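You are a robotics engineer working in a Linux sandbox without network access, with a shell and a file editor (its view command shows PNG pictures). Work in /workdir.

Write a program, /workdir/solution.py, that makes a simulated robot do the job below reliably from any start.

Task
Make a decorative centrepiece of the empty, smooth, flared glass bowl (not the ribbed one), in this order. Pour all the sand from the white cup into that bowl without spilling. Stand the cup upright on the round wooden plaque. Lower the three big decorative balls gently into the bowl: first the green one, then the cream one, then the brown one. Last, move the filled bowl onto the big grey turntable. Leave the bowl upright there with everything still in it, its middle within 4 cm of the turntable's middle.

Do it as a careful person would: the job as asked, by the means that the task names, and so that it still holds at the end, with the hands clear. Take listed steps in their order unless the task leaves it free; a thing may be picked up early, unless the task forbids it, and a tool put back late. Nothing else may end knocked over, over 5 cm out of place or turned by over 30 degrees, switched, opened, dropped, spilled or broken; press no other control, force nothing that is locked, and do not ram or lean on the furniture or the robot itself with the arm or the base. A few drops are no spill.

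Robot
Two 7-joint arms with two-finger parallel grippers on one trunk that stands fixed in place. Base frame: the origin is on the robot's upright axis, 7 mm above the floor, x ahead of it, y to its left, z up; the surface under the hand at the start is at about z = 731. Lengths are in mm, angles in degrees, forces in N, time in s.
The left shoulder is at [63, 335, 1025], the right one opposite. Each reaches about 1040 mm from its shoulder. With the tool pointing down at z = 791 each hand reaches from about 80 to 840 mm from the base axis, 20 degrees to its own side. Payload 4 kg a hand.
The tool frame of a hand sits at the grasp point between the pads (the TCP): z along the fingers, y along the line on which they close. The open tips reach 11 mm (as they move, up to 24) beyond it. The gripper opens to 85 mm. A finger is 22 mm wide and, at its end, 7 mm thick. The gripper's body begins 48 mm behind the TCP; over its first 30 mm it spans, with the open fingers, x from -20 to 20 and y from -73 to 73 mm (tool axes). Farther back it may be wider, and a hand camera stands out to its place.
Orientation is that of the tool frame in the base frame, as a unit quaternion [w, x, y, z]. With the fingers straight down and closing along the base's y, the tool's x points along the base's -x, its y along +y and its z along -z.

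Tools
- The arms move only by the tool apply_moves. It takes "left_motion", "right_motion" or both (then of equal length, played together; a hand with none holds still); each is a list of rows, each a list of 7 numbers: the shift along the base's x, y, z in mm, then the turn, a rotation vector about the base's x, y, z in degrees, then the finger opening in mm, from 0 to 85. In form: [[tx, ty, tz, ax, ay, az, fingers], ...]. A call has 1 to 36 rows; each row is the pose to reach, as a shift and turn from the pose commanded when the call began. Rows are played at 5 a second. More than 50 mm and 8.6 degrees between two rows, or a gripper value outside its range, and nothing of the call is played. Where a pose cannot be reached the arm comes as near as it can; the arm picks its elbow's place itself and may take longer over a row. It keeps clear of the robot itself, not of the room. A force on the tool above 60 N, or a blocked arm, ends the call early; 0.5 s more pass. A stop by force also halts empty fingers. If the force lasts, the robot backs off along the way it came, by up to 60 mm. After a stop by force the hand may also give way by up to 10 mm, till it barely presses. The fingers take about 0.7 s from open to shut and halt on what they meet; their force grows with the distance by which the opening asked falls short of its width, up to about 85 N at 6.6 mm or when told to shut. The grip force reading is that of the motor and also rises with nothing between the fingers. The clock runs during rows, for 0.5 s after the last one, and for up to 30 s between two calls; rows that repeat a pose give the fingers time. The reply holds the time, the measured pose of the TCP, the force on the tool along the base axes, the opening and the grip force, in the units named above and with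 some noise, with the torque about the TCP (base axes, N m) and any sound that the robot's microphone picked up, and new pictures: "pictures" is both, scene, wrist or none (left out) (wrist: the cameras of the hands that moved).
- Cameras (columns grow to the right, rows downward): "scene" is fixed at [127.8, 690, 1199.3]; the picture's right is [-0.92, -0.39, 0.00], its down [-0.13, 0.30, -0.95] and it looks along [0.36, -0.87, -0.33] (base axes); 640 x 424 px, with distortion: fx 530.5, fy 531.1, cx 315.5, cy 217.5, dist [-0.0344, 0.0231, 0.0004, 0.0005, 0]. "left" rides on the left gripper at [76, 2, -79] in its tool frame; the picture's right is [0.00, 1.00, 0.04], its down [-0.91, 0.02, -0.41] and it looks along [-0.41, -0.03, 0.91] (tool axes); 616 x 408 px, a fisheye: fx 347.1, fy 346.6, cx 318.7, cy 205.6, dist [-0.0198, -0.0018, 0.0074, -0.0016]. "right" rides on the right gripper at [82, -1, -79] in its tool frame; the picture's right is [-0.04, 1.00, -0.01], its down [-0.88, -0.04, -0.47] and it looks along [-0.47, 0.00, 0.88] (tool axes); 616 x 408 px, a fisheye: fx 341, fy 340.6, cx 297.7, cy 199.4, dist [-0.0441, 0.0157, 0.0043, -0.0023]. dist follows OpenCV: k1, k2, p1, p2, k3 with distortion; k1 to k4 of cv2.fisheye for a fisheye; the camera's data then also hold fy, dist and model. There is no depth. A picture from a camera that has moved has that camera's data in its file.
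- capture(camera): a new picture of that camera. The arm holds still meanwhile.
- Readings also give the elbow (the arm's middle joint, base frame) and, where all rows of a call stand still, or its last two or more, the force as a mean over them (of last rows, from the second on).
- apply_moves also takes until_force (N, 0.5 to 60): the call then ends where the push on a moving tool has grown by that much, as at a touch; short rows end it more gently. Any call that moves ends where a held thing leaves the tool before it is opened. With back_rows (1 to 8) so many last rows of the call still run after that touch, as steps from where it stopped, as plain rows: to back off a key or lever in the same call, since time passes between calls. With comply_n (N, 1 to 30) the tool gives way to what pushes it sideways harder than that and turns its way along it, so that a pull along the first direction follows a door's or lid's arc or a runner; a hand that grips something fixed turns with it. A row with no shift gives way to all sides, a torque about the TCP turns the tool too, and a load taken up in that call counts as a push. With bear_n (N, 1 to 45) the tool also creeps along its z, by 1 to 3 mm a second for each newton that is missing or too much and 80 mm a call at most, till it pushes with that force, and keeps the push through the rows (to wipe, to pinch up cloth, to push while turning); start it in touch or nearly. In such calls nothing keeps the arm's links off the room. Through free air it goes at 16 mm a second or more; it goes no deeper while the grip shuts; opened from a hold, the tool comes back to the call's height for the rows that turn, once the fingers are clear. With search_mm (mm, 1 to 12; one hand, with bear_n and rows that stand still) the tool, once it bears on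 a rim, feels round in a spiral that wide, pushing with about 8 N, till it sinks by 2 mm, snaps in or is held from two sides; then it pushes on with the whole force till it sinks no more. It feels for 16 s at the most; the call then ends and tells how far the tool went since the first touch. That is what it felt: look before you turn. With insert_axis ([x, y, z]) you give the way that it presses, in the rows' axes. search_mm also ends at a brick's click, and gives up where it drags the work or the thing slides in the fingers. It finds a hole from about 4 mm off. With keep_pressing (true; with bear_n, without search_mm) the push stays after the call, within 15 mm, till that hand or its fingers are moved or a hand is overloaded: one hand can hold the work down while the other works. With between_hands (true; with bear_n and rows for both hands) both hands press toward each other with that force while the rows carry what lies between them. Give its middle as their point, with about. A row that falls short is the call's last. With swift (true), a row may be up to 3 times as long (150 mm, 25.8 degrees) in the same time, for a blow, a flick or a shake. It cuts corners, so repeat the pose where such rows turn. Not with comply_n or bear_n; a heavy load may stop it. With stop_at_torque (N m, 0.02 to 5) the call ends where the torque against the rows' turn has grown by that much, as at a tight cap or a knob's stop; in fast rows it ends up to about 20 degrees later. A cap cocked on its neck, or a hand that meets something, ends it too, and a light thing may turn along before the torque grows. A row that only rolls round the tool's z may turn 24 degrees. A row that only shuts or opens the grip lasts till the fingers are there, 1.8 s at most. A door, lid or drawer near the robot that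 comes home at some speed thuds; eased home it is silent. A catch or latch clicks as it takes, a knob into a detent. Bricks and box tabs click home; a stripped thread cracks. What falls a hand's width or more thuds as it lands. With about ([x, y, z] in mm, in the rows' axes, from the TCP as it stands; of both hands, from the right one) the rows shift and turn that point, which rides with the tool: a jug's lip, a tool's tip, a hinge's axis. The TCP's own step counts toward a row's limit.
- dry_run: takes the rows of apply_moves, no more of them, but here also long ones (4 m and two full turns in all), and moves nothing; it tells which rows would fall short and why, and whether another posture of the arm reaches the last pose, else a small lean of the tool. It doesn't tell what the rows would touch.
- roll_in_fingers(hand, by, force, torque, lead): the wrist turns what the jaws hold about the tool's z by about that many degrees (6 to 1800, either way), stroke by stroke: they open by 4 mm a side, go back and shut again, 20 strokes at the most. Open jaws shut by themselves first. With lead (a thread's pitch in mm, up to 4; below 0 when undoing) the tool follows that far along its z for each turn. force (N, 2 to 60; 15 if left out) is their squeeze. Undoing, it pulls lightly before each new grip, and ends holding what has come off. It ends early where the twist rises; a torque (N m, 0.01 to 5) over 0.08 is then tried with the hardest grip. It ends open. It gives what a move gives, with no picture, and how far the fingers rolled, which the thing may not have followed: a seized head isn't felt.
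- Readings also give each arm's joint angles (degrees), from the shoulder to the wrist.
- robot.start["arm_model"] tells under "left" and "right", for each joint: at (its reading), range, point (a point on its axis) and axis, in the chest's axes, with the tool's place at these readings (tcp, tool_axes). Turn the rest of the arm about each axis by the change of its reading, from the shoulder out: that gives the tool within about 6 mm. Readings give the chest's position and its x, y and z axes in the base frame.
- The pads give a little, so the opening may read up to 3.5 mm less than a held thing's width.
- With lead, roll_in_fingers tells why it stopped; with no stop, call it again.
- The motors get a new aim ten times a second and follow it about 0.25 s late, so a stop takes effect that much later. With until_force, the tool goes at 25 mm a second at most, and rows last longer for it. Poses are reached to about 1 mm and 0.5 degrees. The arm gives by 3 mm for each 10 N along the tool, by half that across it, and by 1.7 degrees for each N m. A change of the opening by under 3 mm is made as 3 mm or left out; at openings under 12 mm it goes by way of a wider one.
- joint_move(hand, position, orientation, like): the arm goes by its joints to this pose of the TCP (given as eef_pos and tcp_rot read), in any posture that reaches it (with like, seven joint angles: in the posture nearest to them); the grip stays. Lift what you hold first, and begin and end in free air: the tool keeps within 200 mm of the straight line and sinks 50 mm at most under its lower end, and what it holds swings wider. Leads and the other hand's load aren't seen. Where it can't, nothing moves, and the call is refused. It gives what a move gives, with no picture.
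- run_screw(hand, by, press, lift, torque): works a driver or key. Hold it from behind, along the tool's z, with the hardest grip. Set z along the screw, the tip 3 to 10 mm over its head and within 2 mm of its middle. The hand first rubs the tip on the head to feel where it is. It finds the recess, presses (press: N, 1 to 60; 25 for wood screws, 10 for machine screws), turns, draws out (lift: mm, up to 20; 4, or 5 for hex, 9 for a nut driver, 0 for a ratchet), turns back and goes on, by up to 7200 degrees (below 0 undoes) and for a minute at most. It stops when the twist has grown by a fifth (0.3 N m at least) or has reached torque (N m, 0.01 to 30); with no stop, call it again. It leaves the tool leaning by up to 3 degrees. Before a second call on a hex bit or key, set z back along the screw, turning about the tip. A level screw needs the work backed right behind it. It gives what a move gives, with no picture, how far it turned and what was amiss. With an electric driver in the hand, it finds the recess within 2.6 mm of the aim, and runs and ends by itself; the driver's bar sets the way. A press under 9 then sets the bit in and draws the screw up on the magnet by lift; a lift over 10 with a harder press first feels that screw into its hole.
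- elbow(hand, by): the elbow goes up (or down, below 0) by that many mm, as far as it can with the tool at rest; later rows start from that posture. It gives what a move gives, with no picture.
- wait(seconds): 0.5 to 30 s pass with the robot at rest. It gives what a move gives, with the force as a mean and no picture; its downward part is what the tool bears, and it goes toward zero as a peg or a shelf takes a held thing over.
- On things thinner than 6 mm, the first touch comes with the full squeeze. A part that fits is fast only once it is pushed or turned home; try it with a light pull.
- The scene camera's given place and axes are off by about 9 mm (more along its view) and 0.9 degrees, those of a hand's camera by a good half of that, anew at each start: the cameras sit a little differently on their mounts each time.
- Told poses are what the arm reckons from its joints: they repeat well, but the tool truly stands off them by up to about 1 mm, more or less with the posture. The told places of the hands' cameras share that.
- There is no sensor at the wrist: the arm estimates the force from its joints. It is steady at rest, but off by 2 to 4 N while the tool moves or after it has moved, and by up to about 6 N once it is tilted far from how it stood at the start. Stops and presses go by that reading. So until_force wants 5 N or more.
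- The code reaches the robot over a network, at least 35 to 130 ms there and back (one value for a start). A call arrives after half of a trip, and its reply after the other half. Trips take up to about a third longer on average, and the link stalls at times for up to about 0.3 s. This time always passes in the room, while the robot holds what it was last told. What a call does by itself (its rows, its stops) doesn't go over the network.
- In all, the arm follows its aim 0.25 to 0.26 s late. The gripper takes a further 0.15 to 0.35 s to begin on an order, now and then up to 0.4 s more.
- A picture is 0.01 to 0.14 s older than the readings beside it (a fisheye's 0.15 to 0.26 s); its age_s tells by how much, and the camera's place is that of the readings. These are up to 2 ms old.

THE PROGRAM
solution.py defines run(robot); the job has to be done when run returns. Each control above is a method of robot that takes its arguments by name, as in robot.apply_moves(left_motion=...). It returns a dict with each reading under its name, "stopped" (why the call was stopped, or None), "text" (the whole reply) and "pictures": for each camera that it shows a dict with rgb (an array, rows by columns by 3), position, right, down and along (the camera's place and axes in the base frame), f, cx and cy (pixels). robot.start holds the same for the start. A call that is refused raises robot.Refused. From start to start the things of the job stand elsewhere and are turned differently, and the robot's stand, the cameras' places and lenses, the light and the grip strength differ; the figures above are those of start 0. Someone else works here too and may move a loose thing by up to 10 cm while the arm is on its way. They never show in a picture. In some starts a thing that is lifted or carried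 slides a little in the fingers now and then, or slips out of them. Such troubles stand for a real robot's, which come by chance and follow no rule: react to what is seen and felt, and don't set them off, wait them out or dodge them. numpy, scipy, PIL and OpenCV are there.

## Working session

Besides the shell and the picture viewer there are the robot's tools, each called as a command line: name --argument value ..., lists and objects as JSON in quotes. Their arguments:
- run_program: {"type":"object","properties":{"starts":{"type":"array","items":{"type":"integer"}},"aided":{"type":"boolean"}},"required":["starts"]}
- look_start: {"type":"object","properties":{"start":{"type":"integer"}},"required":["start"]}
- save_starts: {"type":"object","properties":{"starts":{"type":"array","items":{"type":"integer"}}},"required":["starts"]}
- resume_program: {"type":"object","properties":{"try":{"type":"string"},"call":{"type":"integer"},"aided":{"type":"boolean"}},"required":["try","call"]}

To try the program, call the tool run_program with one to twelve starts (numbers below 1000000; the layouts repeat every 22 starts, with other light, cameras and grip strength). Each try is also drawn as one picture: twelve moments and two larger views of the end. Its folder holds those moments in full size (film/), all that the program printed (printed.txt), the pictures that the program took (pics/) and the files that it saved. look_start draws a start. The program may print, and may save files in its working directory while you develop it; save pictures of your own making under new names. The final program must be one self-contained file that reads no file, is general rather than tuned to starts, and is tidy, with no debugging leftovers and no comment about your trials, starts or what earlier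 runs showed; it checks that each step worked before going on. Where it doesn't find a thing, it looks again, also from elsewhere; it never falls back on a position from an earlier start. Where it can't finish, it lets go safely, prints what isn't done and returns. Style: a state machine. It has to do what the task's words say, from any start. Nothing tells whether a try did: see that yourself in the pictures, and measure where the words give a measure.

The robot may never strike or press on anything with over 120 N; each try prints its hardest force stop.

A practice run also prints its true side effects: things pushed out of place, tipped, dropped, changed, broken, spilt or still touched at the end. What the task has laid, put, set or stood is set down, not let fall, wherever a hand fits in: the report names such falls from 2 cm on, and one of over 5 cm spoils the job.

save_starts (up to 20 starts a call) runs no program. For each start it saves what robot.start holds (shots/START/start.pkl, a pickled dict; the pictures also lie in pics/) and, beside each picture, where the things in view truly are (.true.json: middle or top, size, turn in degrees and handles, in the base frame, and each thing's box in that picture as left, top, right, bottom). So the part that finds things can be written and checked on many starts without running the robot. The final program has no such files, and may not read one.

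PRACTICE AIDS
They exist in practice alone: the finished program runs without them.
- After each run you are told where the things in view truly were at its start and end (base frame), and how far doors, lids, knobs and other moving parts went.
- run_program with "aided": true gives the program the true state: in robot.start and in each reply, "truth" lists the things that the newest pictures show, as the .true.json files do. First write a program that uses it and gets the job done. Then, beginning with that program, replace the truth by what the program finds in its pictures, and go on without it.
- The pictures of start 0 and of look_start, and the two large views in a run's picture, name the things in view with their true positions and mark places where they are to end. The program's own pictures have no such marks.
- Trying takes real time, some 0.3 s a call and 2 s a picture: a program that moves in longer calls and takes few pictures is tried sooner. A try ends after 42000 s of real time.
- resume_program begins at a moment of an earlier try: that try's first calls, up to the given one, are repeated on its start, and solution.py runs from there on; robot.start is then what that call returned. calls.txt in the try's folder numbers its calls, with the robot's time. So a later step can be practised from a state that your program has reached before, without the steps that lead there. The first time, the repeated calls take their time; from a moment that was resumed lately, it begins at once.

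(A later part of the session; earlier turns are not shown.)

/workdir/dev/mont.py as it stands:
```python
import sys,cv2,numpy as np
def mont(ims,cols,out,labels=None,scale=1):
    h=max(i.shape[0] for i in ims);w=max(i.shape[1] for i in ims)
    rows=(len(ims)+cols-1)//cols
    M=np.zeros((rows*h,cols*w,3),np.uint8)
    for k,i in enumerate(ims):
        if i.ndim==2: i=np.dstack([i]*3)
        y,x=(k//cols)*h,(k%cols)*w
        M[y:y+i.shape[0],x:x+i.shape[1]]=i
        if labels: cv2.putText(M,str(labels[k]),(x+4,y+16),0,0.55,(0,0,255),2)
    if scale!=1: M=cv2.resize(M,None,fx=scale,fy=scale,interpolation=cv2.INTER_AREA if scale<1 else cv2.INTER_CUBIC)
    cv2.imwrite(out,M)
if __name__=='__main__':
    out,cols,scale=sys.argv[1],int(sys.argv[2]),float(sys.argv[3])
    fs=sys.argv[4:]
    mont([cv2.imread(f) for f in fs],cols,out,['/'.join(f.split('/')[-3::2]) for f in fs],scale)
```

```bash
cd /workdir; cat dev/m_motion.py
```

```text
"""Make a centrepiece: pour the sand into the flared bowl, stand the cup on the plaque, lower the
green, cream and brown balls into the bowl, and move the bowl onto the turntable.

The hand cameras calibrate themselves in a survey, and every thing is found by fitting its round
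outline. The left arm does the work; the right one watches what a held cup hides. Each motion is
rehearsed on a model of the arm first. The job runs as a state machine (see Job).
"""
import contextlib
import copy
import itertools
from collections import Counter, namedtuple
from enum import Enum, auto

import cv2
import numpy as np
from scipy.optimize import least_squares
from scipy.spatial.distance import cdist
from scipy.spatial.transform import Rotation

HANDS = ("left", "right")
UP = np.array([0.0, 0.0, 1.0])
OPEN = 85.0


class Trouble(Exception):
    """A step did not work as planned."""


# ---------------------------------------------------------------- geometry

def norm(v):
    return np.linalg.norm(v, axis=-1)


def unit(v):
    return v / np.maximum(norm(v), 1e-9)[..., None]


def turn(axis, degrees):
    """Rotation matrix for a turn about a unit axis."""
    return cv2.Rodrigues(np.radians(degrees) * np.asarray(axis, float))[0]


def rotvec(rot):
    """Rotation vector of a rotation matrix, in degrees."""
    return Rotation.from_matrix(rot).as_rotvec(degrees=True)


def heading(degrees):
    """Level unit vector(s) at an azimuth."""
    a = np.radians(degrees)
    return np.stack([np.cos(a), np.sin(a), np.zeros_like(a)], -1)


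def azimuth(v):
    return np.degrees(np.arctan2(v[..., 1], v[..., 0]))


def wrap(degrees):
    return (degrees + 180.0) % 360.0 - 180.0


def at_height(p, z):
    return np.array([p[0], p[1], z], float)


def tool_axes(az, lean, roll=0.0):
    """Fingers leaning from straight down toward azimuth az; at roll 0 the camera is on that side."""
    return turn(UP, az) @ turn([0, 1, 0], -lean) @ np.diag([1.0, -1.0, -1.0]) @ turn(UP, roll)


def resample(poses, step, angle):
    """Rows along a chain of poses that start and end softly, at most step mm and angle degrees apart."""
    turns = [rotvec(b[1] @ a[1].T) for a, b in zip(poses, poses[1:])]
    spans = [max(norm(b[0] - a[0]) / step, norm(w) / angle, 1e-6) for a, b, w in zip(poses, poses[1:], turns)]
    marks = np.r_[0.0, np.cumsum(spans)]
    count = 1
    while True:
        pace = np.minimum(1.0, np.minimum(np.arange(1, count + 1), np.arange(count, 0, -1)) / 3.0)
        if pace.sum() >= marks[-1]:
            break
        count += 1
    rows = []
    for s in np.cumsum(pace) * marks[-1] / pace.sum():
        i = min(np.searchsorted(marks, s) - 1, len(spans) - 1)
        u = (s - marks[i]) / spans[i]
        rows.append((poses[i][0] + u * (poses[i + 1][0] - poses[i][0]), turn(turns[i], u) @ poses[i][1]))
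    return rows


# ---------------------------------------------------------------- arms

def tip_reach(opening):
    """How far the finger tips stand beyond the TCP."""
    return 24.0 - 13.0 * (opening / OPEN) ** 2.5


def hand_spheres(opening):
    """The hand as spheres (x, y, z, radius) in the tool frame."""
    half, tip = opening / 2, tip_reach(opening)
    side = [(x, half + 3.5, tip - 4, 4.5) for x in (-7, 0, 7)] + [(x, half + 6, tip - 16, 7) for x in (-5, 5)]
    side += [(0, half + 11, tip - 33, 13), (0, half + 16, tip - 55, 18), (0, 25 + 0.6 * half, -70, 22),
             (55, 25, -155, 27)]
    middle = [(0, 0, -88, 40), (0, 0, -130, 46), (85, 0, -92, 30), (55, 0, -112, 20), (-48, 0, -122, 27)]
    return np.vstack([side, np.array(side) * [1, -1, 1, 1], middle])


def carried(spheres, pose):
    """Spheres of the tool frame in the base frame."""
    return np.c_[pose[0] + spheres[:, :3] @ pose[1].T, spheres[:, 3]]


def shifted(pose, up=0.0, back=0.0):
    """The pose raised, and drawn back along the fingers."""
    return pose[0] + up * UP - back * pose[1][:, 2], pose[1]


class Kinematics:
    """Joint model of one arm; angles in degrees."""

    def __init__(self, start, hand):
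        model = start["arm_model"][hand]
        origin, axes = np.array(start["chest position"]), np.array(start["chest axes"])
        self.zero = np.array(model["at"])
        self.low, self.high = np.array(model["range"]).T
        self.points = np.array(model["point"]) @ axes + origin
        self.axes = unit(np.array(model["axis"]) @ axes)
        self.tcp = np.array(model["tcp"]) @ axes + origin
        self.tool = (np.array(model["tool_axes"]) @ axes).T
        self.shoulder = at_height(self.points[0], self.points[1][2])

    def forward(self, q):
        """TCP, tool axes, and the points and axes of the joints."""
        rot, shift, points, axes = np.eye(3), np.zeros(3), [], []
        for point, axis, angle in zip(self.points, self.axes, q - self.zero):
            points.append(rot @ point + shift)
            axes.append(rot @ axis)
            rot = rot @ turn(axis, angle)
            shift = points[-1] - rot @ point
        return rot @ self.tcp + shift, rot @ self.tool, np.array(points), np.array(axes)

    def track(self, q, pose, free=np.ones(7), rounds=6):
        """Least joint change from q that reaches the pose, and by how many mm it still misses."""
        for _ in range(rounds):
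            tcp, rot, points, axes = self.forward(q)
            error = np.r_[pose[0] - tcp, 300 * np.radians(rotvec(pose[1] @ rot.T))]
            if norm(error) < 0.3:
                break
            jac = np.vstack([np.cross(axes, tcp - points).T, 300 * axes.T]) * free
            change = np.degrees(jac.T @ np.linalg.solve(jac @ jac.T + 30 * np.eye(6), error))
            q = np.clip(q + change / max(1.0, np.abs(change).max() / 25), self.low, self.high)
        return q, norm(error)

    def outward(self, p):
        """Azimuth of the arm's own upright plane when the TCP is at p."""
        return azimuth(np.asarray(p)[:2] - self.shoulder[:2])

    def stretch(self, p):
        return norm(p[:2] - self.shoulder[:2])

    def spheres(self, q, tool):
        """The arm's links and the given spheres of its tool frame, in the base frame."""
        tcp, rot, points, _ = self.forward(q)
        chain = points[1], points[3], points[5], points[6]
        links = np.vstack([np.linspace(a, b, 7)[:-1] for a, b in zip(chain, chain[1:])])
        radii = np.repeat([62, 52, 60, 48], [8, 4, 1, 5])
        return np.vstack([np.c_[links, radii], carried(tool, (tcp, rot))])

    def margin(self, q):
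        return np.minimum(q - self.low, self.high - q).min()

    def wrist(self, pose):
        return pose[0] - norm(self.tcp - self.points[5]) * pose[1][:, 2]

    def spans(self, pose):
        """Whether the arm is long enough for a pose."""
        length = norm(self.points[3] - self.points[1]) + norm(self.points[5] - self.points[3])
        return norm(self.wrist(pose) - self.shoulder) < length - 6

    def posture(self, pose, bends=(60, -60)):
        """Elbow-up joint angles for a pose with the most room to the joints' ends, or None."""
        best = None
        for bend in bends if self.spans(pose) else ():
            q = np.array([self.outward(self.wrist(pose)) * self.axes[0][2], 35, 0, 95, 0, bend, 0.0])
            x = self.forward(q)[1].T @ pose[1][:, 0]
            q[6] = np.clip(azimuth(x) * (self.axes[6] @ self.tool[:, 2]), -150, 150)
            q, miss = self.track(q, pose, free=np.array([1, 1, 0, 1, 1, 1, 1.0]), rounds=25)
            q, miss = self.track(q, pose) if miss < 40 else (q, miss)
            room = min(self.margin(q), 40) - 0.1 * abs(q[4])
            if miss < 1 and self.margin(q) > 4 and (best is None or room > best[0]):
                best = room, q
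        return None if best is None else best[1]


class Arm:
    """One arm, moved by absolute poses (position, tool axes)."""

    def __init__(self, link, hand):
        self.link, self.hand = link, hand
        self.kin = Kinematics(link.robot.start, hand)
        self.fingers = OPEN

    def read(self, name):
        return np.array(self.link.readings[f"{self.hand}_{name}"], float)

    @property
    def pose(self):
        return self.read("eef_pos"), Rotation.from_quat(np.roll(self.read("tcp_rot"), -1)).as_matrix()

    @property
    def joints(self):
        return self.read("joint angles")

    @property
    def opening(self):
        return float(np.clip(self.read("opening"), 0, OPEN))

    def planar(self, p, lean, roll=0.0):
        """The pose at p with the fingers leaning outward in the arm's own plane."""
        return np.array(p, float), tool_axes(self.kin.outward(p), lean, roll)

    def aimed(self, eye, target, roll):
        """A pose with the camera at eye, looking past the fingers at the target."""
        rot = self.planar(eye, 15, roll)[1]
        swing = Rotation.align_vectors([unit(target - eye)], [rot @ unit(np.array([-0.33, 0, 0.94]))])[0]
        rot = swing.as_matrix() @ rot
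        return eye - rot @ [79, 0, -79], rot

    def rows(self, poses):
        p, rot = self.pose
        return [[*map(float, q - p), *map(float, rotvec(r @ rot.T)), self.fingers] for q, r in poses]

    def move(self, *poses, step=45.0, angle=7.5, touch=None):
        """Go through the poses in straight lines. With touch (N), stop at that push and return True."""
        options = {"until_force": touch} if touch else {}
        rest = list(poses)
        while rest:
            path = resample([self.pose, *rest], step, angle)
            count = 22 if len(path) > 36 or (len(path) > 24 and angle > 4.5) else len(path)
            rest = path[count:]
            if rest:
                path = resample([self.pose, *path[:count]], step, angle)
            stopped = self.link.call("apply_moves", **{f"{self.hand}_motion": self.rows(path)}, **options)["stopped"]
            if stopped and touch and "as was asked" in stopped:
                return True
            self.check_arrival(path[-1], stopped)
        return False

    def is_at(self, pose, mm, degrees):
        return norm(self.pose[0] - pose[0]) < mm and norm(rotvec(self.pose[1] @ pose[1].T)) < degrees

    def check_arrival(self, pose, stopped):
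        if stopped:
            raise Trouble(stopped)
        if not self.is_at(pose, 10, 5):
            raise Trouble(f"the {self.hand} hand fell short of its pose")

    def set_fingers(self, opening):
        self.fingers = float(np.clip(opening, 0, OPEN))
        self.link.call("apply_moves", **{f"{self.hand}_motion": [[0] * 6 + [self.fingers]] * 4})

    def tighten(self, force, least):
        """Close further until the grip has that force or the motor gives all it has, but not under the least opening."""
        while self.read("gripper_force") < force and self.opening - self.fingers < 7 and self.fingers - 3 >= least:
            self.set_fingers(self.fingers - 3)

    def squeezes(self):
        """Whether something keeps the fingers from the opening that they were told."""
        return self.opening > self.fingers + 1.5

    def jump(self, pose, q, splits=3):
        """Go by the joints through free air to a pose, in the posture q; a refused way is taken in halves."""
        quat = np.roll(Rotation.from_matrix(pose[1]).as_quat(), 1)
        try:
            reply = self.link.call("joint_move", hand=self.hand, position=pose[0].tolist(),
                                   orientation=quat.tolist(), like=q.tolist())
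        except Trouble:
            if not splits:
                raise
            half = (self.joints + q) / 2
            self.jump(self.kin.forward(half)[:2], half, splits - 1)
            self.jump(pose, q, splits - 1)
        else:
            self.check_arrival(pose, reply["stopped"])


class Link:
    """The robot's calls, with the newest readings kept."""

    def __init__(self, robot):
        self.robot = robot
        self.readings = dict(robot.start)

    def call(self, name, **arguments):
        try:
            reply = getattr(self.robot, name)(**arguments)
        except self.robot.Refused as refusal:
            raise Trouble(f"{name} was refused: {refusal}") from refusal
        self.readings.update(reply)
        return reply
```

```bash
cd /workdir; cat dev/m_view.py dev/m_things.py
```

```text
# ---------------------------------------------------------------- pictures

Tone = namedtuple("Tone", "light red yellow")  # logarithmic, against the white of the table


def sample(image, uv):
    """Values of an image at pixel positions of any shape; 0 outside."""
    flat = uv.reshape(-1, 2).astype(np.float32)
    grid = np.pad(flat, ((0, -len(flat) % 256), (0, 0))).reshape(-1, 256, 2)
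    values = cv2.remap(image, grid, None, cv2.INTER_LINEAR)
    return values.reshape(-1, *image.shape[2:])[:len(flat)].reshape(uv.shape[:-1] + image.shape[2:])


def blur(image, sigma):
    return cv2.GaussianBlur(image, (0, 0), sigma)


def ramp(x, low, high):
    return np.clip((x - low) / (high - low), 0, 1)


def circle(centres, radius, normals, count):
    """Points round circles with the given centres and unit normals."""
    a = unit(np.cross(normals, [0.6, 0.8, 0.013]))
    b = np.cross(normals, a)
    angles = np.linspace(0, 2 * np.pi, count, endpoint=False)[:, None]
    return centres[..., None, :] + radius * (a[..., None, :] * np.cos(angles) + b[..., None, :] * np.sin(angles))


def sphere_outline(centres, radius, eye, count):
    sight = centres - eye
    sine = np.minimum(radius / norm(sight), 0.98)[..., None]
    return circle(centres - radius * sine * unit(sight), (radius * np.sqrt(1 - sine ** 2))[..., None], unit(sight), count)


class View:
    """A picture of a hand camera. The mount holds that camera's error: shift (mm) and turn (degrees)."""

    def __init__(self, picture, hand, mount, tool_pose, opening):
        self.hand, self.mount = hand, mount
        self.rgb = np.ascontiguousarray(picture["rgb"], np.uint8)
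        self.told_eye = np.array(picture["position"], float)
        self.told_axes = Rotation.from_matrix(np.array([picture[k] for k in ("right", "down", "along")]).T).as_matrix()
        self.focal = np.array([picture["f"], picture.get("fy", picture["f"])], np.float32)
        self.middle = np.array([picture["cx"], picture["cy"]], np.float32)
        self.dist = np.array(picture["dist"], np.float32)

        soft = blur(self.rgb.astype(np.float32), 1.0)
        self.clear = np.ones(soft.shape[:2], np.float32)
        self.hide_fingers(tool_pose, opening)
        seen = soft[self.clear > 0]
        level = seen.mean(1)
        white = np.median(seen[level >= np.median(level)], axis=0)
        self.soft = soft / white
        logs = np.log((blur(soft, 1.0) + 4) / (white + 4))
        self.tones = np.dstack([logs.mean(2), logs[..., 0] - logs[..., 1], logs[..., 1] - logs[..., 2]])
        gy, gx = np.gradient(self.soft, axis=(0, 1))
        self.tensor = np.dstack([(gx * gx - gy * gy).mean(2), (2 * gx * gy).mean(2), (gx * gx + gy * gy).mean(2)])
        self.grain = max(float(np.sqrt(np.percentile(self.tensor[..., 2][soft.min(2) < 245], 30))), 0.0015)
        self.cache = {}

    def hide(self, points, border=5):
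        """Leave out the part of the picture that these points span."""
        ahead = unit(points - self.eye) @ self.axes[:, 2] > 0.2
        if ahead.sum() >= 3:
            hull = cv2.convexHull(np.round(self.project(points[ahead])).astype(np.int32))
            cv2.fillConvexPoly(self.clear, hull, 0)
            cv2.polylines(self.clear, [hull], True, 0, 2 * border)

    def hide_fingers(self, tool_pose, opening):
        half, tip = opening / 2, tip_reach(opening)
        pad = [(x, half + y, tip + z) for x in (-11, 11) for y, z in ((0, 0), (8, 0), (16, -22), (22, -42), (0, -42))]
        links = [(x, y, z) for x in (-20, 20) for y, z in
                 ((half, tip - 40), (half + 32, tip - 42), (75, -62), (20, -62), (half, -62))]
        for part in (pad, links):
            for side in (-1, 1):
                self.hide(tool_pose[0] + (np.array(part) * [1, side, 1]) @ tool_pose[1].T, border=9)

    def unmasked(self):
        """This view with no part left out."""
        view = copy.copy(self)
        view.clear = np.ones_like(self.clear)
        return view

    @property
    def eye(self):
        return self.told_eye + self.told_axes @ self.mount[:3]

    @property
    def axes(self):
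        return self.told_axes @ turn(self.mount[3:], 1.0)

    def project(self, points):
        local = ((points - self.eye) @ self.axes).astype(np.float32)
        across = np.hypot(local[..., 0], local[..., 1]) + 1e-6
        angle = np.arctan2(across, local[..., 2])
        square, k = np.minimum(angle * angle, 1.5), self.dist
        bent = angle * (1 + square * (k[0] + square * (k[1] + square * (k[2] + square * k[3]))))
        return local[..., :2] * (bent / across)[..., None] * self.focal + self.middle

    def sight_lines(self, uv):
        """Unit rays in the camera's own axes."""
        flat = (uv - self.middle) / self.focal
        bent, k = norm(flat) + 1e-9, self.dist
        angle = bent
        for _ in range(8):
            square = np.minimum(angle * angle, 1.5)
            angle = bent / (1 + square * (k[0] + square * (k[1] + square * (k[2] + square * k[3]))))
        return np.c_[flat * (np.sin(angle) / bent)[:, None], np.cos(angle)].astype(float)

    def on_edge(self, uv, along, sigma):
        """Up to 1 where an edge runs along that direction within about sigma pixels; below 0 where one crosses it."""
        sigma = 1.5 ** round(np.log(max(sigma, 0.7)) / np.log(1.5))
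        if sigma not in self.cache:
            tensor = blur(self.tensor, sigma)
            self.cache = {sigma: tensor[..., :2] / (tensor[..., 2:] + 2 * self.grain ** 2)}
        field, along = sample(self.cache[sigma], uv), unit(along)
        return field[..., 0] * (along[..., 1] ** 2 - along[..., 0] ** 2) - field[..., 1] * 2 * along.prod(-1)

    def tone(self, uv):
        return Tone(*np.moveaxis(sample(self.tones, uv), -1, 0))


def match_features(views):
    """Rays to the same spot from two views each: (view indices, rays in the cameras' own axes)."""
    sift = cv2.SIFT_create(900, contrastThreshold=0.012, enable_precise_upscale=True)
    features = []
    for view in views:
        mask = cv2.erode(view.clear.astype(np.uint8), np.ones((15, 15), np.uint8))
        points, codes = sift.detectAndCompute(cv2.cvtColor(view.rgb, cv2.COLOR_RGB2GRAY), mask)
        features.append((view.sight_lines(cv2.KeyPoint_convert(points)), np.sqrt(codes)) if len(points) > 8 else None)
    pairs, rays = [], []
    for i, first in enumerate(features):
        for j, second in enumerate(features[:i]):
            if first is None or second is None or norm(views[i].eye - views[j].eye) < 40:
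                continue
            for best, rival in cv2.BFMatcher().knnMatch(first[1], second[1], k=2):
                if best.distance < 0.85 * rival.distance:
                    pairs.append((i, j))
                    rays.append((first[0][best.queryIdx], second[0][best.trainIdx]))
    return np.array(pairs, int).reshape(-1, 2), np.array(rays).reshape(-1, 2, 3)


def calibrate(views, mounts):
    """Find how the cameras truly sit, so that rays to the same spots meet. Returns those spots."""
    pairs, rays = match_features(views)

    def meet():
        eyes, axes = np.array([v.eye for v in views])[pairs], np.array([v.axes for v in views])[pairs]
        a, b = np.einsum("nkij,nkj->kni", axes, rays)
        base, cross = eyes[:, 1] - eyes[:, 0], np.cross(a, b)
        depths = [np.sum(np.cross(base, r) * cross, 1) / (norm(cross) ** 2 + 1e-9) for r in (b, a)]
        pixels = 345 * np.sum(base * cross, 1) / np.hypot(norm(np.cross(base, a)), norm(np.cross(base, b)))
        return pixels, np.minimum(*depths), eyes[:, 0] + depths[0][:, None] * a

    def residuals(x):
        mounts["left"][:], mounts["right"][:] = x[:6], x[6:]
        pixels = meet()[0] / 0.5
        return np.r_[np.sign(pixels) * np.sqrt(np.log1p(pixels ** 2)), x / np.tile([6, 6, 11, 0.45, 0.45, 0.45], 2)]

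    x = np.zeros(12)
    for limit in (14.0, 4.0, 1.5):
        pixels, depth, _ = meet()
        good = (np.abs(pixels) < limit) & (depth > 120) & (depth < 2500)
        pairs, rays = pairs[good], rays[good]
        x = least_squares(residuals, x, x_scale=np.tile([8, 8, 8, 1, 1, 1], 2), max_nfev=40).x
        residuals(x)
    return meet()[2]


# ---------------------------------------------------------------- things

# Each colour test takes the tones inside and outside an outline and gives 0 to 1.

def green(t, _):
    return ramp(t.yellow, 0.1, 0.22) * ramp(t.red, 0.04, -0.03)


def brown(t, _):
    return ramp(t.red, 0.14, 0.24) * ramp(t.yellow, 0.05, 0.15)


def cream(t, outside):
    pale = ramp(t.yellow, 0.28, 0.2) * ramp(np.abs(t.red - 0.02), 0.14, 0.08) * ramp(t.light - outside.light, -0.6, -0.3)
    warmer = ramp(t.yellow - outside.yellow, -0.005, 0.035) * ramp(t.light - outside.light + 3 * t.yellow, -0.3, -0.1)
    return pale * np.maximum(warmer, 0.5 * ramp(outside.yellow - t.yellow, 0.08, 0.15))


def wood(t, _):
    return ramp(t.yellow + t.red, 0.07, 0.16) * ramp(t.red, 0.27, 0.2) * ramp(t.red, -0.04, 0.0)


def sand(t, _):
    return ramp(t.yellow, 0.07, 0.16) * ramp(t.light, -0.25, -0.5) * ramp(np.abs(t.red - 0.11), 0.17, 0.12)


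def grey(t, _):
    return ramp(np.hypot(t.red, t.yellow), 0.18, 0.1) * ramp(t.light, -1.0, -0.7)


def sand_or_grey(t, _):
    return np.maximum(sand(t, _), grey(t._replace(light=t.light + 0.7), _))


def black(t, _):
    return ramp(t.light, -0.45, -0.75) * ramp(np.hypot(t.red, t.yellow), 0.22, 0.12)


Find = namedtuple("Find", "score centre radius")


class Thing:
    """A round thing, known by a circle (its rim or top edge) or, for a ball, by its sphere.

    Nominal sizes are in mm; height is that of the circle or the ball's middle over what it stands on.
    """

    def __init__(self, name, radius, height, colour=None, ball=False, colour_depth=0.0, dark_line=False):
        self.name, self.colour, self.ball, self.dark_line = name, colour, ball, dark_line
        self.nominal_radius, self.nominal_height = radius, height
        self.radius, self.height, self.colour_depth = radius, height, colour_depth
        self.centre, self.axis = None, UP

    @property
    def scale(self):
        return self.radius / self.nominal_radius

    @property
    def upright(self):
        return self.axis[2] > 0.97

    def rescale(self, scale):
        self.radius, self.height = scale * self.nominal_radius, scale * self.nominal_height

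    def outline(self, view, centres, radius, count, axis=None):
        """Pixels of the outline for each candidate centre."""
        if self.ball:
            return view.project(sphere_outline(centres, radius, view.eye, count))
        return view.project(circle(centres, radius, self.axis if axis is None else axis, count))

    def edge_evidence(self, views, centres, radius, slack, axis=None):
        """For each candidate centre, how much of its outline lies within slack mm of an edge."""
        agreed, seen = 0.0, 0.1 * len(views)
        for view in views:
            uv = self.outline(view, centres, radius, 28 if len(centres) > 500 else 72, axis)
            along = np.roll(uv, -1, 1) - np.roll(uv, 1, 1)
            agree = view.on_edge(uv, along, slack * view.focal[0] / norm(centres - view.eye).min())
            clear = sample(view.clear, uv)
            agreed, seen = agreed + (agree * clear).mean(1), seen + clear.mean(1)
        return np.maximum(agreed, 0) / np.maximum(seen, 0.55)

    def colour_evidence(self, views, centres, radius, inner=0.7, outer=1.25):
        """For each candidate centre, how well the colour fits, judged on an inner and an outer ring."""
        agreed, seen = 0.05, 0.1
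        for view in views:
            sight = unit(view.eye - centres)
            drift = self.colour_depth * radius * norm(sight[:, :2]) / np.maximum(sight[:, 2], 0.1)
            middles = centres + unit(sight * [1, 1, 0]) * np.minimum(drift, 0.55 * radius)[:, None]
            inside = self.outline(view, middles, (0.3 if self.colour_depth else inner) * radius, 12)
            outside = self.outline(view, centres, outer * radius, 12)
            clear = sample(view.clear, inside) * ramp(drift, 1.1 * radius, 0.7 * radius)[:, None]
            agreed = agreed + (self.colour(view.tone(inside), view.tone(outside)) * clear).mean(1)
            seen = seen + clear.mean(1)
        return 0.1 + 0.9 * agreed / seen

    def evidence(self, views, centres, radius, slack):
        score = self.edge_evidence(views, centres, radius, slack)
        return score * self.colour_evidence(views, centres, radius) if self.colour else score

    def edge_points(self, view, shape, reach, axis=None):
        """Picture edges within reach mm of the outline: (pixels, their normals, weights)."""
        uv = self.outline(view, shape[:3], shape[3], 90, axis).astype(float)
        along = unit(np.roll(uv, -1, 0) - np.roll(uv, 1, 0))
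        normal = along[:, ::-1] * [1, -1]
        distance, stride = norm(shape[:3] - view.eye), normal
        if self.dark_line:
            rim = circle(shape[:3], shape[3], self.axis if axis is None else axis, 90)
            stride = normal * np.maximum(1, 280 / norm(rim - view.eye))[:, None]
            distance = max(distance, 280)
        reach = max(2.0, reach * view.focal[0] / distance)
        offsets = np.arange(-np.ceil(reach) - 3, np.ceil(reach) + 3.1, 0.5)
        grid = uv[:, None] + stride[:, None] * offsets[:, None]
        profile = np.mean([sample(view.soft, grid + k * along[:, None]) for k in (-1.5, 0, 1.5)], axis=0)
        offsets = offsets[5:-5]
        if self.dark_line:
            level = profile.mean(2)
            strength = np.maximum(level[:, :-10] + level[:, 10:] - 2 * level[:, 5:-5], 0) / 5
        else:
            strength = np.sqrt((np.gradient(profile, 0.5, axis=1) ** 2).mean(2))[:, 5:-5]
        inner = strength[:, 1:-1]
        peaks = (inner > strength[:, :-2]) & (inner >= strength[:, 2:])
        merit = peaks * np.sqrt(inner) * np.exp(-(offsets[1:-1] / reach) ** 2)
        i, k = np.arange(len(uv)), merit.argmax(1) + 1
        left, top, right = strength[i, k - 1], strength[i, k], strength[i, k + 1]
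        offset = offsets[k] + np.clip(0.25 * (right - left) / np.maximum(2 * top - left - right, 1e-9), -0.5, 0.5)
        weight = ramp(top / view.grain, 1.5, 4.0) * (merit.max(1) > 0) * (sample(view.clear, grid).min(1) > 0.99)
        return uv + stride * offset[:, None], normal, weight

    def misfit(self, view, shape, points, axis=None):
        """Robust distances of edge points from the outline."""
        uv, normal, weight = points
        pixels = np.sum((self.outline(view, shape[:3], shape[3], len(uv), axis) - uv) * normal, 1)
        pixels /= np.hypot(0.6, 0.5 * view.focal[0] / norm(shape[:3] - view.eye))
        return weight * np.sign(pixels) * np.sqrt(np.log1p(pixels ** 2))

    def fit(self, views, centre, radius, free=(0.05, 0.05), reaches=(6, 3, 2)):
        """Centre and radius that fit the edges best; free tells by how many mm height and radius may give."""
        first = np.r_[centre, radius]
        shape, give = first, np.r_[30, 30, free]
        for reach in reaches:
            points = [(v, self.edge_points(v, shape, reach)) for v in views]
            points = [(v, p) for v, p in points if p[2].any()]

            def residuals(x):
                return np.concatenate([(x - first) / give] + [self.misfit(v, x, p) for v, p in points])

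            shape = descend(residuals, shape, np.full(4, 0.05))
        return shape[:3], shape[3]

    def find(self, views, area, heights, free=(0.05, 0.05), taken=()):
        """Likely places in an area (x from, x to, y from, y to), the best first."""
        pitch = 8.0 if area[3] - area[2] > 500 else 4.0
        grid = grid_in(area, pitch, heights)
        score = in_parts(lambda part: self.evidence(views, part, self.radius, 0.3 * pitch), grid)
        for other in taken:
            score[other.across(grid) < other.radius] = -1
        finds = []
        while len(finds) < 4 and not any(score.max() < 0.4 * f.score for f in finds):
            guess = grid[score.argmax()]
            score[norm(grid - guess) < 2 * pitch + 6] = -1
            centre, radius = self.fit(views, guess, self.radius, free)
            plausible = abs(radius - self.radius) < 2 * free[1] + 1 and abs(centre[2] - guess[2]) < 2 * free[0] + 4
            finds.append(Find(plausible * self.evidence(views, centre[None], radius, 0.8)[0], centre, radius))
        return sorted(finds, key=lambda f: -f.score)

    def fit_held(self, views, pose, centre, axis):
        """Score, centre and axis (tool frame) of the thing in the hand, which may have slid along the pads."""

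        def slid(slide):
            rot = Rotation.from_rotvec(slide[..., 3:], degrees=True)
            return slide[..., :3] + rot.apply(centre), rot.apply(axis)

        def placed(slide):
            middle, normal = slid(slide)
            return pose[0] + middle @ pose[1].T, normal @ pose[1].T

        def scores(slides, slack):
            centres, axes = placed(slides)
            score = self.edge_evidence(views, centres, self.radius, slack, axes)
            return score * self.colour_evidence(views, centres, self.radius, 0.9, 1.12) if self.ball else score

        def refined(first):
            slide = first
            for reach in (2.5, 1.5, 1):
                middle, normal = placed(slide)
                points = [self.edge_points(view, np.r_[middle, self.radius], reach, normal) for view in views]

                def residuals(x):
                    middle, normal = placed(x)
                    misfits = [self.misfit(v, np.r_[middle, self.radius], p, normal) for v, p in zip(views, points)]
                    return np.concatenate([(x - first) / [2, 0.6, 2, 1.5, 1.5, 0.6], *misfits])

                slide = descend(residuals, slide, np.full(6, 0.05))
            return (scores(slide[None], 0.6)[0], *slid(slide))

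        across, outward = np.arange(-15, 16, 1.5), np.arange(-12, 25, 1.5)
        swings = [0] if self.ball else np.arange(-33, 34, 3)
        sags = np.arange(-6, 7, 2) if self.dark_line else [0]
        grid = np.stack(np.meshgrid(across, 0, outward, sags, swings, 0), -1).reshape(-1, 6)
        likely = in_parts(lambda part: scores(part, 1.0) * (1 - 0.25 * ramp(norm(part), 0, 25)), grid)
        stay, best = refined(np.zeros(6)), refined(grid[likely.argmax()])
        return best if best[0] > 1.2 * stay[0] else stay

    def across(self, points):
        """Level distance of points from the thing's centre."""
        return norm(points[..., :2] - self.centre[:2])

    def distance(self, points):
        """Distance of points from the thing, taken as a sphere or a cylinder."""
        if self.ball:
            return norm(points - self.centre) - self.radius
        along = (points - self.centre) @ self.axis
        gaps = np.stack([norm(np.cross(points - self.centre, self.axis)) - self.radius - 1,
                         np.maximum(along - 2, -along - self.height)], -1)
        return norm(np.maximum(gaps, 0)) + np.minimum(gaps.max(-1), 0)

    def gap(self, spheres):
        return (self.distance(spheres[:, :3]) - spheres[:, 3]).min()


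class Bowl(Thing):
    """The flared bowl, which is hollow."""

    def wall(self):
        """The inner wall's profile: radii, and heights in the base frame."""
        rise = np.linspace(0, 1, 46)
        radii = np.interp(rise, [0, 0.28, 0.55, 0.79, 1], [32, 44, 55, 68, 85.5]) * self.scale
        return radii, self.centre[2] - (1 - rise) * self.height

    def distance(self, points):
        """Distance of points from the wall; below 0 under its overhang."""
        radii, heights = self.wall()
        across = self.across(points)
        distance = np.hypot(across[..., None] - radii, points[..., 2:] - heights).min(-1)
        outside = (points[..., 2] < heights[-1]) & (across > np.interp(points[..., 2], heights, radii))
        return np.where(outside & (across < radii[-1]), -distance, distance)

    def resting_place(self, radius, others, direction):
        """The lowest place for a ball on that side, against the wall and the other balls."""
        radii, heights = self.wall()
        offsets = np.arange(10, 0.75 * self.radius)
        places = self.centre + offsets[:, None] * heading(direction)
        room = radius ** 2 - (radii - offsets[:, None]) ** 2
        places[:, 2] = np.where(room > 0, heights + np.sqrt(np.abs(room)), heights[0]).max(1)
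        for other in others:
            room = (radius + other.radius) ** 2 - other.across(places) ** 2
            places[:, 2] = np.maximum(places[:, 2], np.where(room > 0, other.centre[2] + np.sqrt(np.abs(room)), 0))
        return places[places[:, 2].argmin()]


class Cup(Thing):
    """The cup, which can also be found by its whole outline when it has fallen."""

    @property
    def foot(self):
        return 0.8 * self.radius

    def ends(self, middles, axes, count):
        """Points round the rim and the foot."""
        half = axes * self.height / 2
        rings = circle(middles + half, self.radius, axes, count), circle(middles - half, self.foot, axes, count)
        return np.concatenate(rings, axis=-2)

    def outline_evidence(self, views, middles, axes, slack):
        """For empty cups in any attitude, how much of the rim, the foot and both flanks lies on edges."""
        count = 12 if slack > 2 else 24
        half, taper = axes * self.height / 2, (self.radius - self.foot) / self.height
        spokes = circle(np.zeros_like(axes), 1.0, axes, count)
        agreed, expected, white = 0.0, 0.0, 0.0
        for view in views:
            sight = view.eye - middles
            rise = np.sum(sight * axes, 1, keepdims=True)
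            toward = sight - rise * axes
            cosine = np.clip((self.radius + taper * (rise - self.height / 2)) / norm(toward)[:, None], -1, 1)
            front = np.sum(spokes * unit(toward)[:, None], 2) > cosine
            lines = [((middles + half)[:, None] + self.radius * spokes, front | (rise > self.height / 2)),
                     ((middles - half)[:, None] + self.foot * spokes, front | (rise < -self.height / 2))]
            for side in (-1, 1):
                spoke = cosine * unit(toward) + side * np.sqrt(1 - cosine ** 2) * unit(np.cross(axes, toward))
                ends = middles - half + self.foot * spoke, middles + half + self.radius * spoke
                lines.append((np.linspace(*ends, count // 2, axis=1), np.repeat(cosine < 1, count // 2, 1)))
            for points, shown in lines:
                uv = view.project(points)
                along = np.gradient(uv, axis=1)
                length = norm(along) * shown
                agree = view.on_edge(uv, along, slack * view.focal[0] / np.median(norm(sight)))
                agreed, expected = agreed + (agree * length * sample(view.clear, uv)).sum(1), expected + length.sum(1)
            body = view.tone(view.project(np.linspace(middles - 0.8 * half, middles + 0.8 * half, 3, axis=1)))
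            white = white + grey(body._replace(light=body.light + [0.4, 0.4, 0.7]), None).min(1) / len(views)
        return agreed / expected * (0.3 + 0.7 * white)

    def best_attitude(self, views, middles, axes, table, solids):
        """Score, middle and axis of the best fit near these candidates that cuts into no solid thing.

        Ever fewer candidates are kept, and each is improved by ever smaller random steps.
        """

        def scores(middles, axes, slack):
            rings = self.ends(middles, axes, 8)
            room = np.min([rings[..., 2] - table, *(thing.distance(rings) for thing in solids)], axis=(0, 2))
            return self.outline_evidence(views, middles, axes, slack) * ramp(room, -10 - 2 * slack, -2 - 2 * slack)

        chance = np.random.default_rng(0)
        score = in_parts(lambda *part: scores(*part, 2.5), middles, axes)
        for kept, spread in ((400, 3.5), (150, 2.5), (60, 2.0), (30, 1.4), (15, 1.0), (8, 0.7)):
            best = np.argsort(-score)[:kept]
            steps = np.vstack([np.zeros((1, len(best), 6)), chance.normal(scale=spread, size=(50, len(best), 6))])
            middles, axes = middles[best] + steps[..., :3], unit(axes[best] + steps[..., 3:] / 40)
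            score = in_parts(lambda *part: scores(*part, 0.6 + 0.2 * spread), middles.reshape(-1, 3), axes.reshape(-1, 3))
            pick = score.reshape(steps.shape[:2]).argmax(0), np.arange(len(best))
            score, middles, axes = score.reshape(steps.shape[:2])[pick], middles[pick], axes[pick]
        return score.max(), middles[score.argmax()], axes[score.argmax()]

    def find_fallen(self, views, area, table, bowl, solids):
        """Score, middle and axis of the cup: upright or on its side on something low, or any way up in the bowl."""
        any_way = [circle(np.cos(tilt) * UP, np.sin(tilt), UP, 1 + int(22 * np.sin(tilt)))
                   for tilt in np.radians(np.arange(0, 136, 15))]
        cases = ((table + self.height / 2 + np.array([0, 12, 26]), [UP], False),
                 (table + self.radius + np.array([0, 12, 24]), heading(np.arange(0, 360, 15)), False),
                 (bowl.centre[2] + np.arange(-36, 0, 8), np.vstack(any_way), True))
        middles, axes = [], []
        for heights, attitudes, in_bowl in cases:
            places = grid_in(area, 8.0, heights)
            free = np.min([thing.distance(places) for thing in solids], axis=0) > 20
            places = places[free & ((bowl.across(places) < 0.6 * bowl.radius) == in_bowl)]
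            middles.append(np.repeat(places, len(attitudes), 0))
            axes.append(np.tile(attitudes, (len(places), 1)))
        return self.best_attitude(views, np.vstack(middles), np.vstack(axes), table, solids)


def in_parts(score, *candidates):
    """Score long arrays of candidates a part at a time, to spare memory."""
    scores = np.empty(len(candidates[0]))
    count = 1 + len(scores) // 6000
    for i in range(count):
        scores[i::count] = score(*(array[i::count] for array in candidates))
    return scores


def descend(residuals, x, steps, rounds=5):
    """Gauss-Newton steps with numerical slopes."""
    for _ in range(rounds):
        now = residuals(x)
        slopes = np.array([(residuals(x + step) - now) / step.sum() for step in np.diag(steps)]).T
        change = np.linalg.lstsq(slopes, -now, rcond=None)[0]
        while np.sum(residuals(x + change) ** 2) > now @ now and np.abs(change / steps).max() > 0.3:
            change /= 2
        x = x + change
        if np.abs(change / steps).max() < 0.6:
            break
    return x


def around(p, reach):
    return p[0] - reach, p[0] + reach + 1, p[1] - reach, p[1] + reach + 1


def grid_in(area, pitch, heights):
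    return np.stack(np.meshgrid(np.arange(*area[:2], pitch), np.arange(*area[2:], pitch), heights), -1).reshape(-1, 3)


def find_cans(views, area, table, scale):
    """Tall spray cans, known by a black shoulder and head in all views."""
    grid = grid_in(area, 5.0, [table])
    head = scale * np.r_[circle(175 * UP, 22, UP, 8), [190 * UP, 205 * UP, 215 * UP]]
    dark, seen = 0.0, 1.0
    for view in views:
        uv = view.project(grid[:, None] + head)
        clear = sample(view.clear, uv)
        dark, seen = dark + (black(view.tone(uv), None) * clear).mean(1), seen + clear.mean(1)
    score, cans = dark / seen, []
    while score.max() > 0.6:
        can = Thing("spray can", 36, 222)
        can.rescale(scale)
        can.centre = grid[score.argmax()] + can.height * UP
        score[can.across(grid) < 70] = 0
        cans.append(can)
    return cans


def sand_share(view, centre, radius, axis=UP):
    """How much of a disc looks like sand: its colour, and the grain that it shows at this distance."""
    uv = np.vstack([view.project(circle(centre, radius * np.sqrt(u), axis, 24)) for u in np.linspace(0.02, 1, 10)])
    level = view.soft.mean(2) + 0.03
    grain = blur(np.abs(level / blur(level, 4) - 1), 3) * norm(centre - view.eye)
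    return float(np.mean(sand(view.tone(uv), None) * ramp(sample(grain, uv), 11, 19)))
```

```bash
cd /workdir; cat dev/vw.py; cat dev/dbg.py; python dev/vw.py 3 0.7 030_start118 25 26 27 33 41 43
```

```text
import sys,glob,cv2
sys.path.insert(0,'/workdir/dev')
from mont import mont
cols,scale=int(sys.argv[1]),float(sys.argv[2]); ims=[];L=[]
for a in sys.argv[3:]:
    if '_' in a: run=a; fs=[f for f in sorted(glob.glob(f'/workdir/runs/{run}/pics/*.png')) if '/000_' not in f]
    else: ims.append(cv2.imread(fs[int(a)])); L.append(run.replace('_start','/')+' v'+a)
mont(ims,cols,'/workdir/v/a.png',L,scale)


# ======== DEV ONLY
import pickle as _pk, traceback as _tb, time as _time
np.set_printoptions(precision=1,suppress=True,linewidth=200)
_LOG=[]; _J=[]; _VIEWS=[]; _N=[0]; _TR={}
def _log(*a): _LOG.append(f"[{_N[0]} {_J[0].link.readings['clock']:.0f}s] "+' '.join(str(x) for x in a))
_print=print
def print(*a): _log('PRINT',*a); _print(*a)
def _truth(th):
    T=_J[0].link.readings.get('truth') or []
    n={'white cup':'sand cup','flared bowl':'flared bowl','wooden plaque':'round wooden plaque','turntable':'turntable','spray can':'black spray paint can','ribbed bowl':'ribbed bowl'}.get(th.name,'decorative ball')
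    out=[]
    for t in T:
        if t['name']==n:
            c=np.array(t.get('centre',t.get('top')),float)
            if not th.ball and 'foot_top_z' in t and 'plaque' not in n: c[2]=t['foot_top_z'][1]
            out.append((c,t.get('tilt')))
    return out
def _err(th,c):
    o=_truth(th)
    if not o: return ''
    t,tilt=min(o,key=lambda t:norm(t[0]-c)); return f'err {c-t}'+('' if th.ball or not tilt else f' truetilt {tilt}')
def _wrap(cls,name,after):
    f=getattr(cls,name)
    def g(self,*a,**k):
        r=f(self,*a,**k); after(self,r,*a,**k); return r
    setattr(cls,name,g)
def _call(self,r,name,**k):
    _N[0]+=1
    extra=[l for l in r['text'].split('\n') if not l.startswith(('left','right','chest','clock','taken','stops so far'))]
    if extra: _log('  !',name,['touch' if 'as was asked' in e else e.split('; the commanded')[0][:200] for e in extra],_J[0].arm.read('eef_pos'),_J[0].arm.read('ft_force'),_J[0].arm.read('opening'))
    _watch(r,name)
_ALL=[]; _HELD=[None,None]
def _watch(r,name):
    T=r.get('truth') or []; j=_J[0]
    _ALL.append(dict(n=_N[0],name=name,**{k:v for k,v in r.items() if k not in ('pictures','arm_model')}))
    p,R=j.arm.pose; held=None; N={'white cup':'sand cup','flared bowl':'flared bowl'}
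    if j.hold:
        o=[t for t in T if t['name']==N.get(j.hold.thing.name,'decorative ball')]
        if o:
            held=min(o,key=lambda t:norm(t['centre']-p)); rel=R.T@(held['centre']-p)
            if _HELD[0] is not j.hold.taken_at: _HELD[:]=j.hold.taken_at,rel
            if norm(rel-_HELD[1])>(3 if j.arm.squeezes() else 12): _log('TRUE slid',j.hold.thing.name,name,rel-_HELD[1],'tilt',held.get('tilt'),'op',j.arm.read('opening'),j.arm.read('gripper_force')); _HELD[1]=rel
    for t in T:
        if t['name'] not in ('sand cup','flared bowl','decorative ball','round wooden plaque','turntable','ribbed bowl','black spray paint can'): continue
        c=np.array(t.get('centre',t.get('top')),float); L=_TR.setdefault(t['name'],[])
        if not L or min(norm(c-x) for x in L)>6 or t is held:
            inb='ball' in t['name'] and any(norm(c[:2]-b['centre'][:2])<70 for b in T if b['name']=='flared bowl')
            if L and (_N[0]>30 or 'ball' not in t['name'] or len(L)>2) and t is not held and not inb: _log('TRUE moved',t['name'],name,c,'by',round(min(norm(c-x) for x in L)),'tcp',p.round())
            if 'ball' not in t['name']: L.clear()
            L.append(c)
_wrap(Link,'call',_call)
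_vi=View.__init__
def _vinit(self,picture,hand,mount,pose,opening):
    _vi(self,picture,hand,mount,pose,opening); self.id=len(_VIEWS); _VIEWS.append((self,{k:v for k,v in picture.items() if k!='rgb'},hand,pose,float(opening),_N[0]))
    if len(_VIEWS)>14:
        v=_VIEWS[-15]; _VIEWS[-15]=(np.packbits(v[0].clear>0),)+v[1:]
View.__init__=_vinit
_wrap(Thing,'find',lambda s,r,views,*a,**k:_log('   find',s.name,'v',[v.id for v in views],' '.join(f'{f.score:.2f}@{norm(f.centre-r[0].centre):.0f}' for f in r),r[0].centre,f'r {r[0].radius:.1f}',_err(s,r[0].centre)))
_wrap(Workplace,'sight',lambda s,r,th,views,**k:_log('  sight',th.name,'NONE' if r is None else f'{r.score:.2f} moved {norm(r.centre-th.centre):.1f} {_err(th,r.centre)}'))
_wrap(Thing,'fit_held',lambda s,r,v,po,c,ax:_log('  held',s.name,'v',[x.id for x in v],f'{r[0]:.2f} d',r[1]-c,'' if s.ball else f'tilt {np.degrees(np.arccos(min((po[1]@r[2])[2],1))):.1f}',_err(s,po[0]+po[1]@r[1]),'op',_J[0].arm.read('opening'),_J[0].arm.read('gripper_force')))
_ss=sand_share
def sand_share(v,*a):
    r=_ss(v,*a); _log('  sand v',v.id,f'{r:.3f}'); return r
_wrap(Cup,'best_attitude',lambda s,r,views,*a:_log('   dropped v',[v.id for v in views],f'{r[0]:.2f}',r[1],r[2]*57,f'tilt {np.degrees(np.arccos(r[2][2])):.0f}',[(t['centre'],t['tilt']) for t in _J[0].link.readings.get('truth') or [] if t['name']=='sand cup']))
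_wrap(Job,'pick_up',lambda s,r,th,**k:_log('  closed',th.name,f'{s.grip_for(th)[0]:.1f}',s.arm.fingers,s.arm.read('opening'),s.arm.read('gripper_force'),'q',s.arm.joints))
_wrap(Workplace,'lower',lambda s,r,pose,*a,**k:_log('  lowered',s.arm.pose[0]-pose[0],'F',s.arm.read('ft_force'),'q',s.arm.joints,'rel bowl',s.arm.pose[0]+s.arm.pose[1]@s.hold.centre-at_height(s.bowl.centre,s.table)))
_wrap(Workplace,'sight_in_bowl',lambda s,r,b,v,o:_log('  inbowl',b.name,r,b.centre-s.bowl.centre+s.bowl.height*UP,_err(b,b.centre)))
_wrap(Workplace,'measure',lambda s,r:_log('  table',f'{s.table:.1f}',s.mounts,[(t.name,t.centre,_err(t,t.centre)) for t in s.clutter]))
_bp=best_plan
def best_plan(o,r,what,**k):
    t=_time.time(); p,tr=_bp(o,r,what,**k); _log('  plan',what,f'margin {tr.margin:.0f} clear {tr.clearance:.0f} qend',tr.postures[-1].round(),f'{_time.time()-t:.1f}s'); return p,tr
def _state(n):
    f=getattr(Job,n)
    def g(self): _log('STATE',n); return f(self)
    setattr(Job,n,g)
for _s in State:
    if _s is not State.DONE: _state(_s.name.lower())
def run(robot):
    j=Job(robot); _J.append(j); t=_time.time()
    try: j.run()
    except Exception: _log(_tb.format_exc()); _print(_tb.format_exc()[-600:])
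    _log('real',round(_time.time()-t),'cpu',round(_time.process_time()),'MB',__import__('resource').getrusage(0).ru_maxrss//1024)
    open('log.txt','w').write('\n'.join(_LOG)+'\n')
    _pk.dump(dict(replies=_ALL,mounts=j.mounts,views=[((np.packbits(v[0].clear>0) if isinstance(v[0],View) else v[0]),)+v[1:] for v in _VIEWS]),open('views.pkl','wb'))
```

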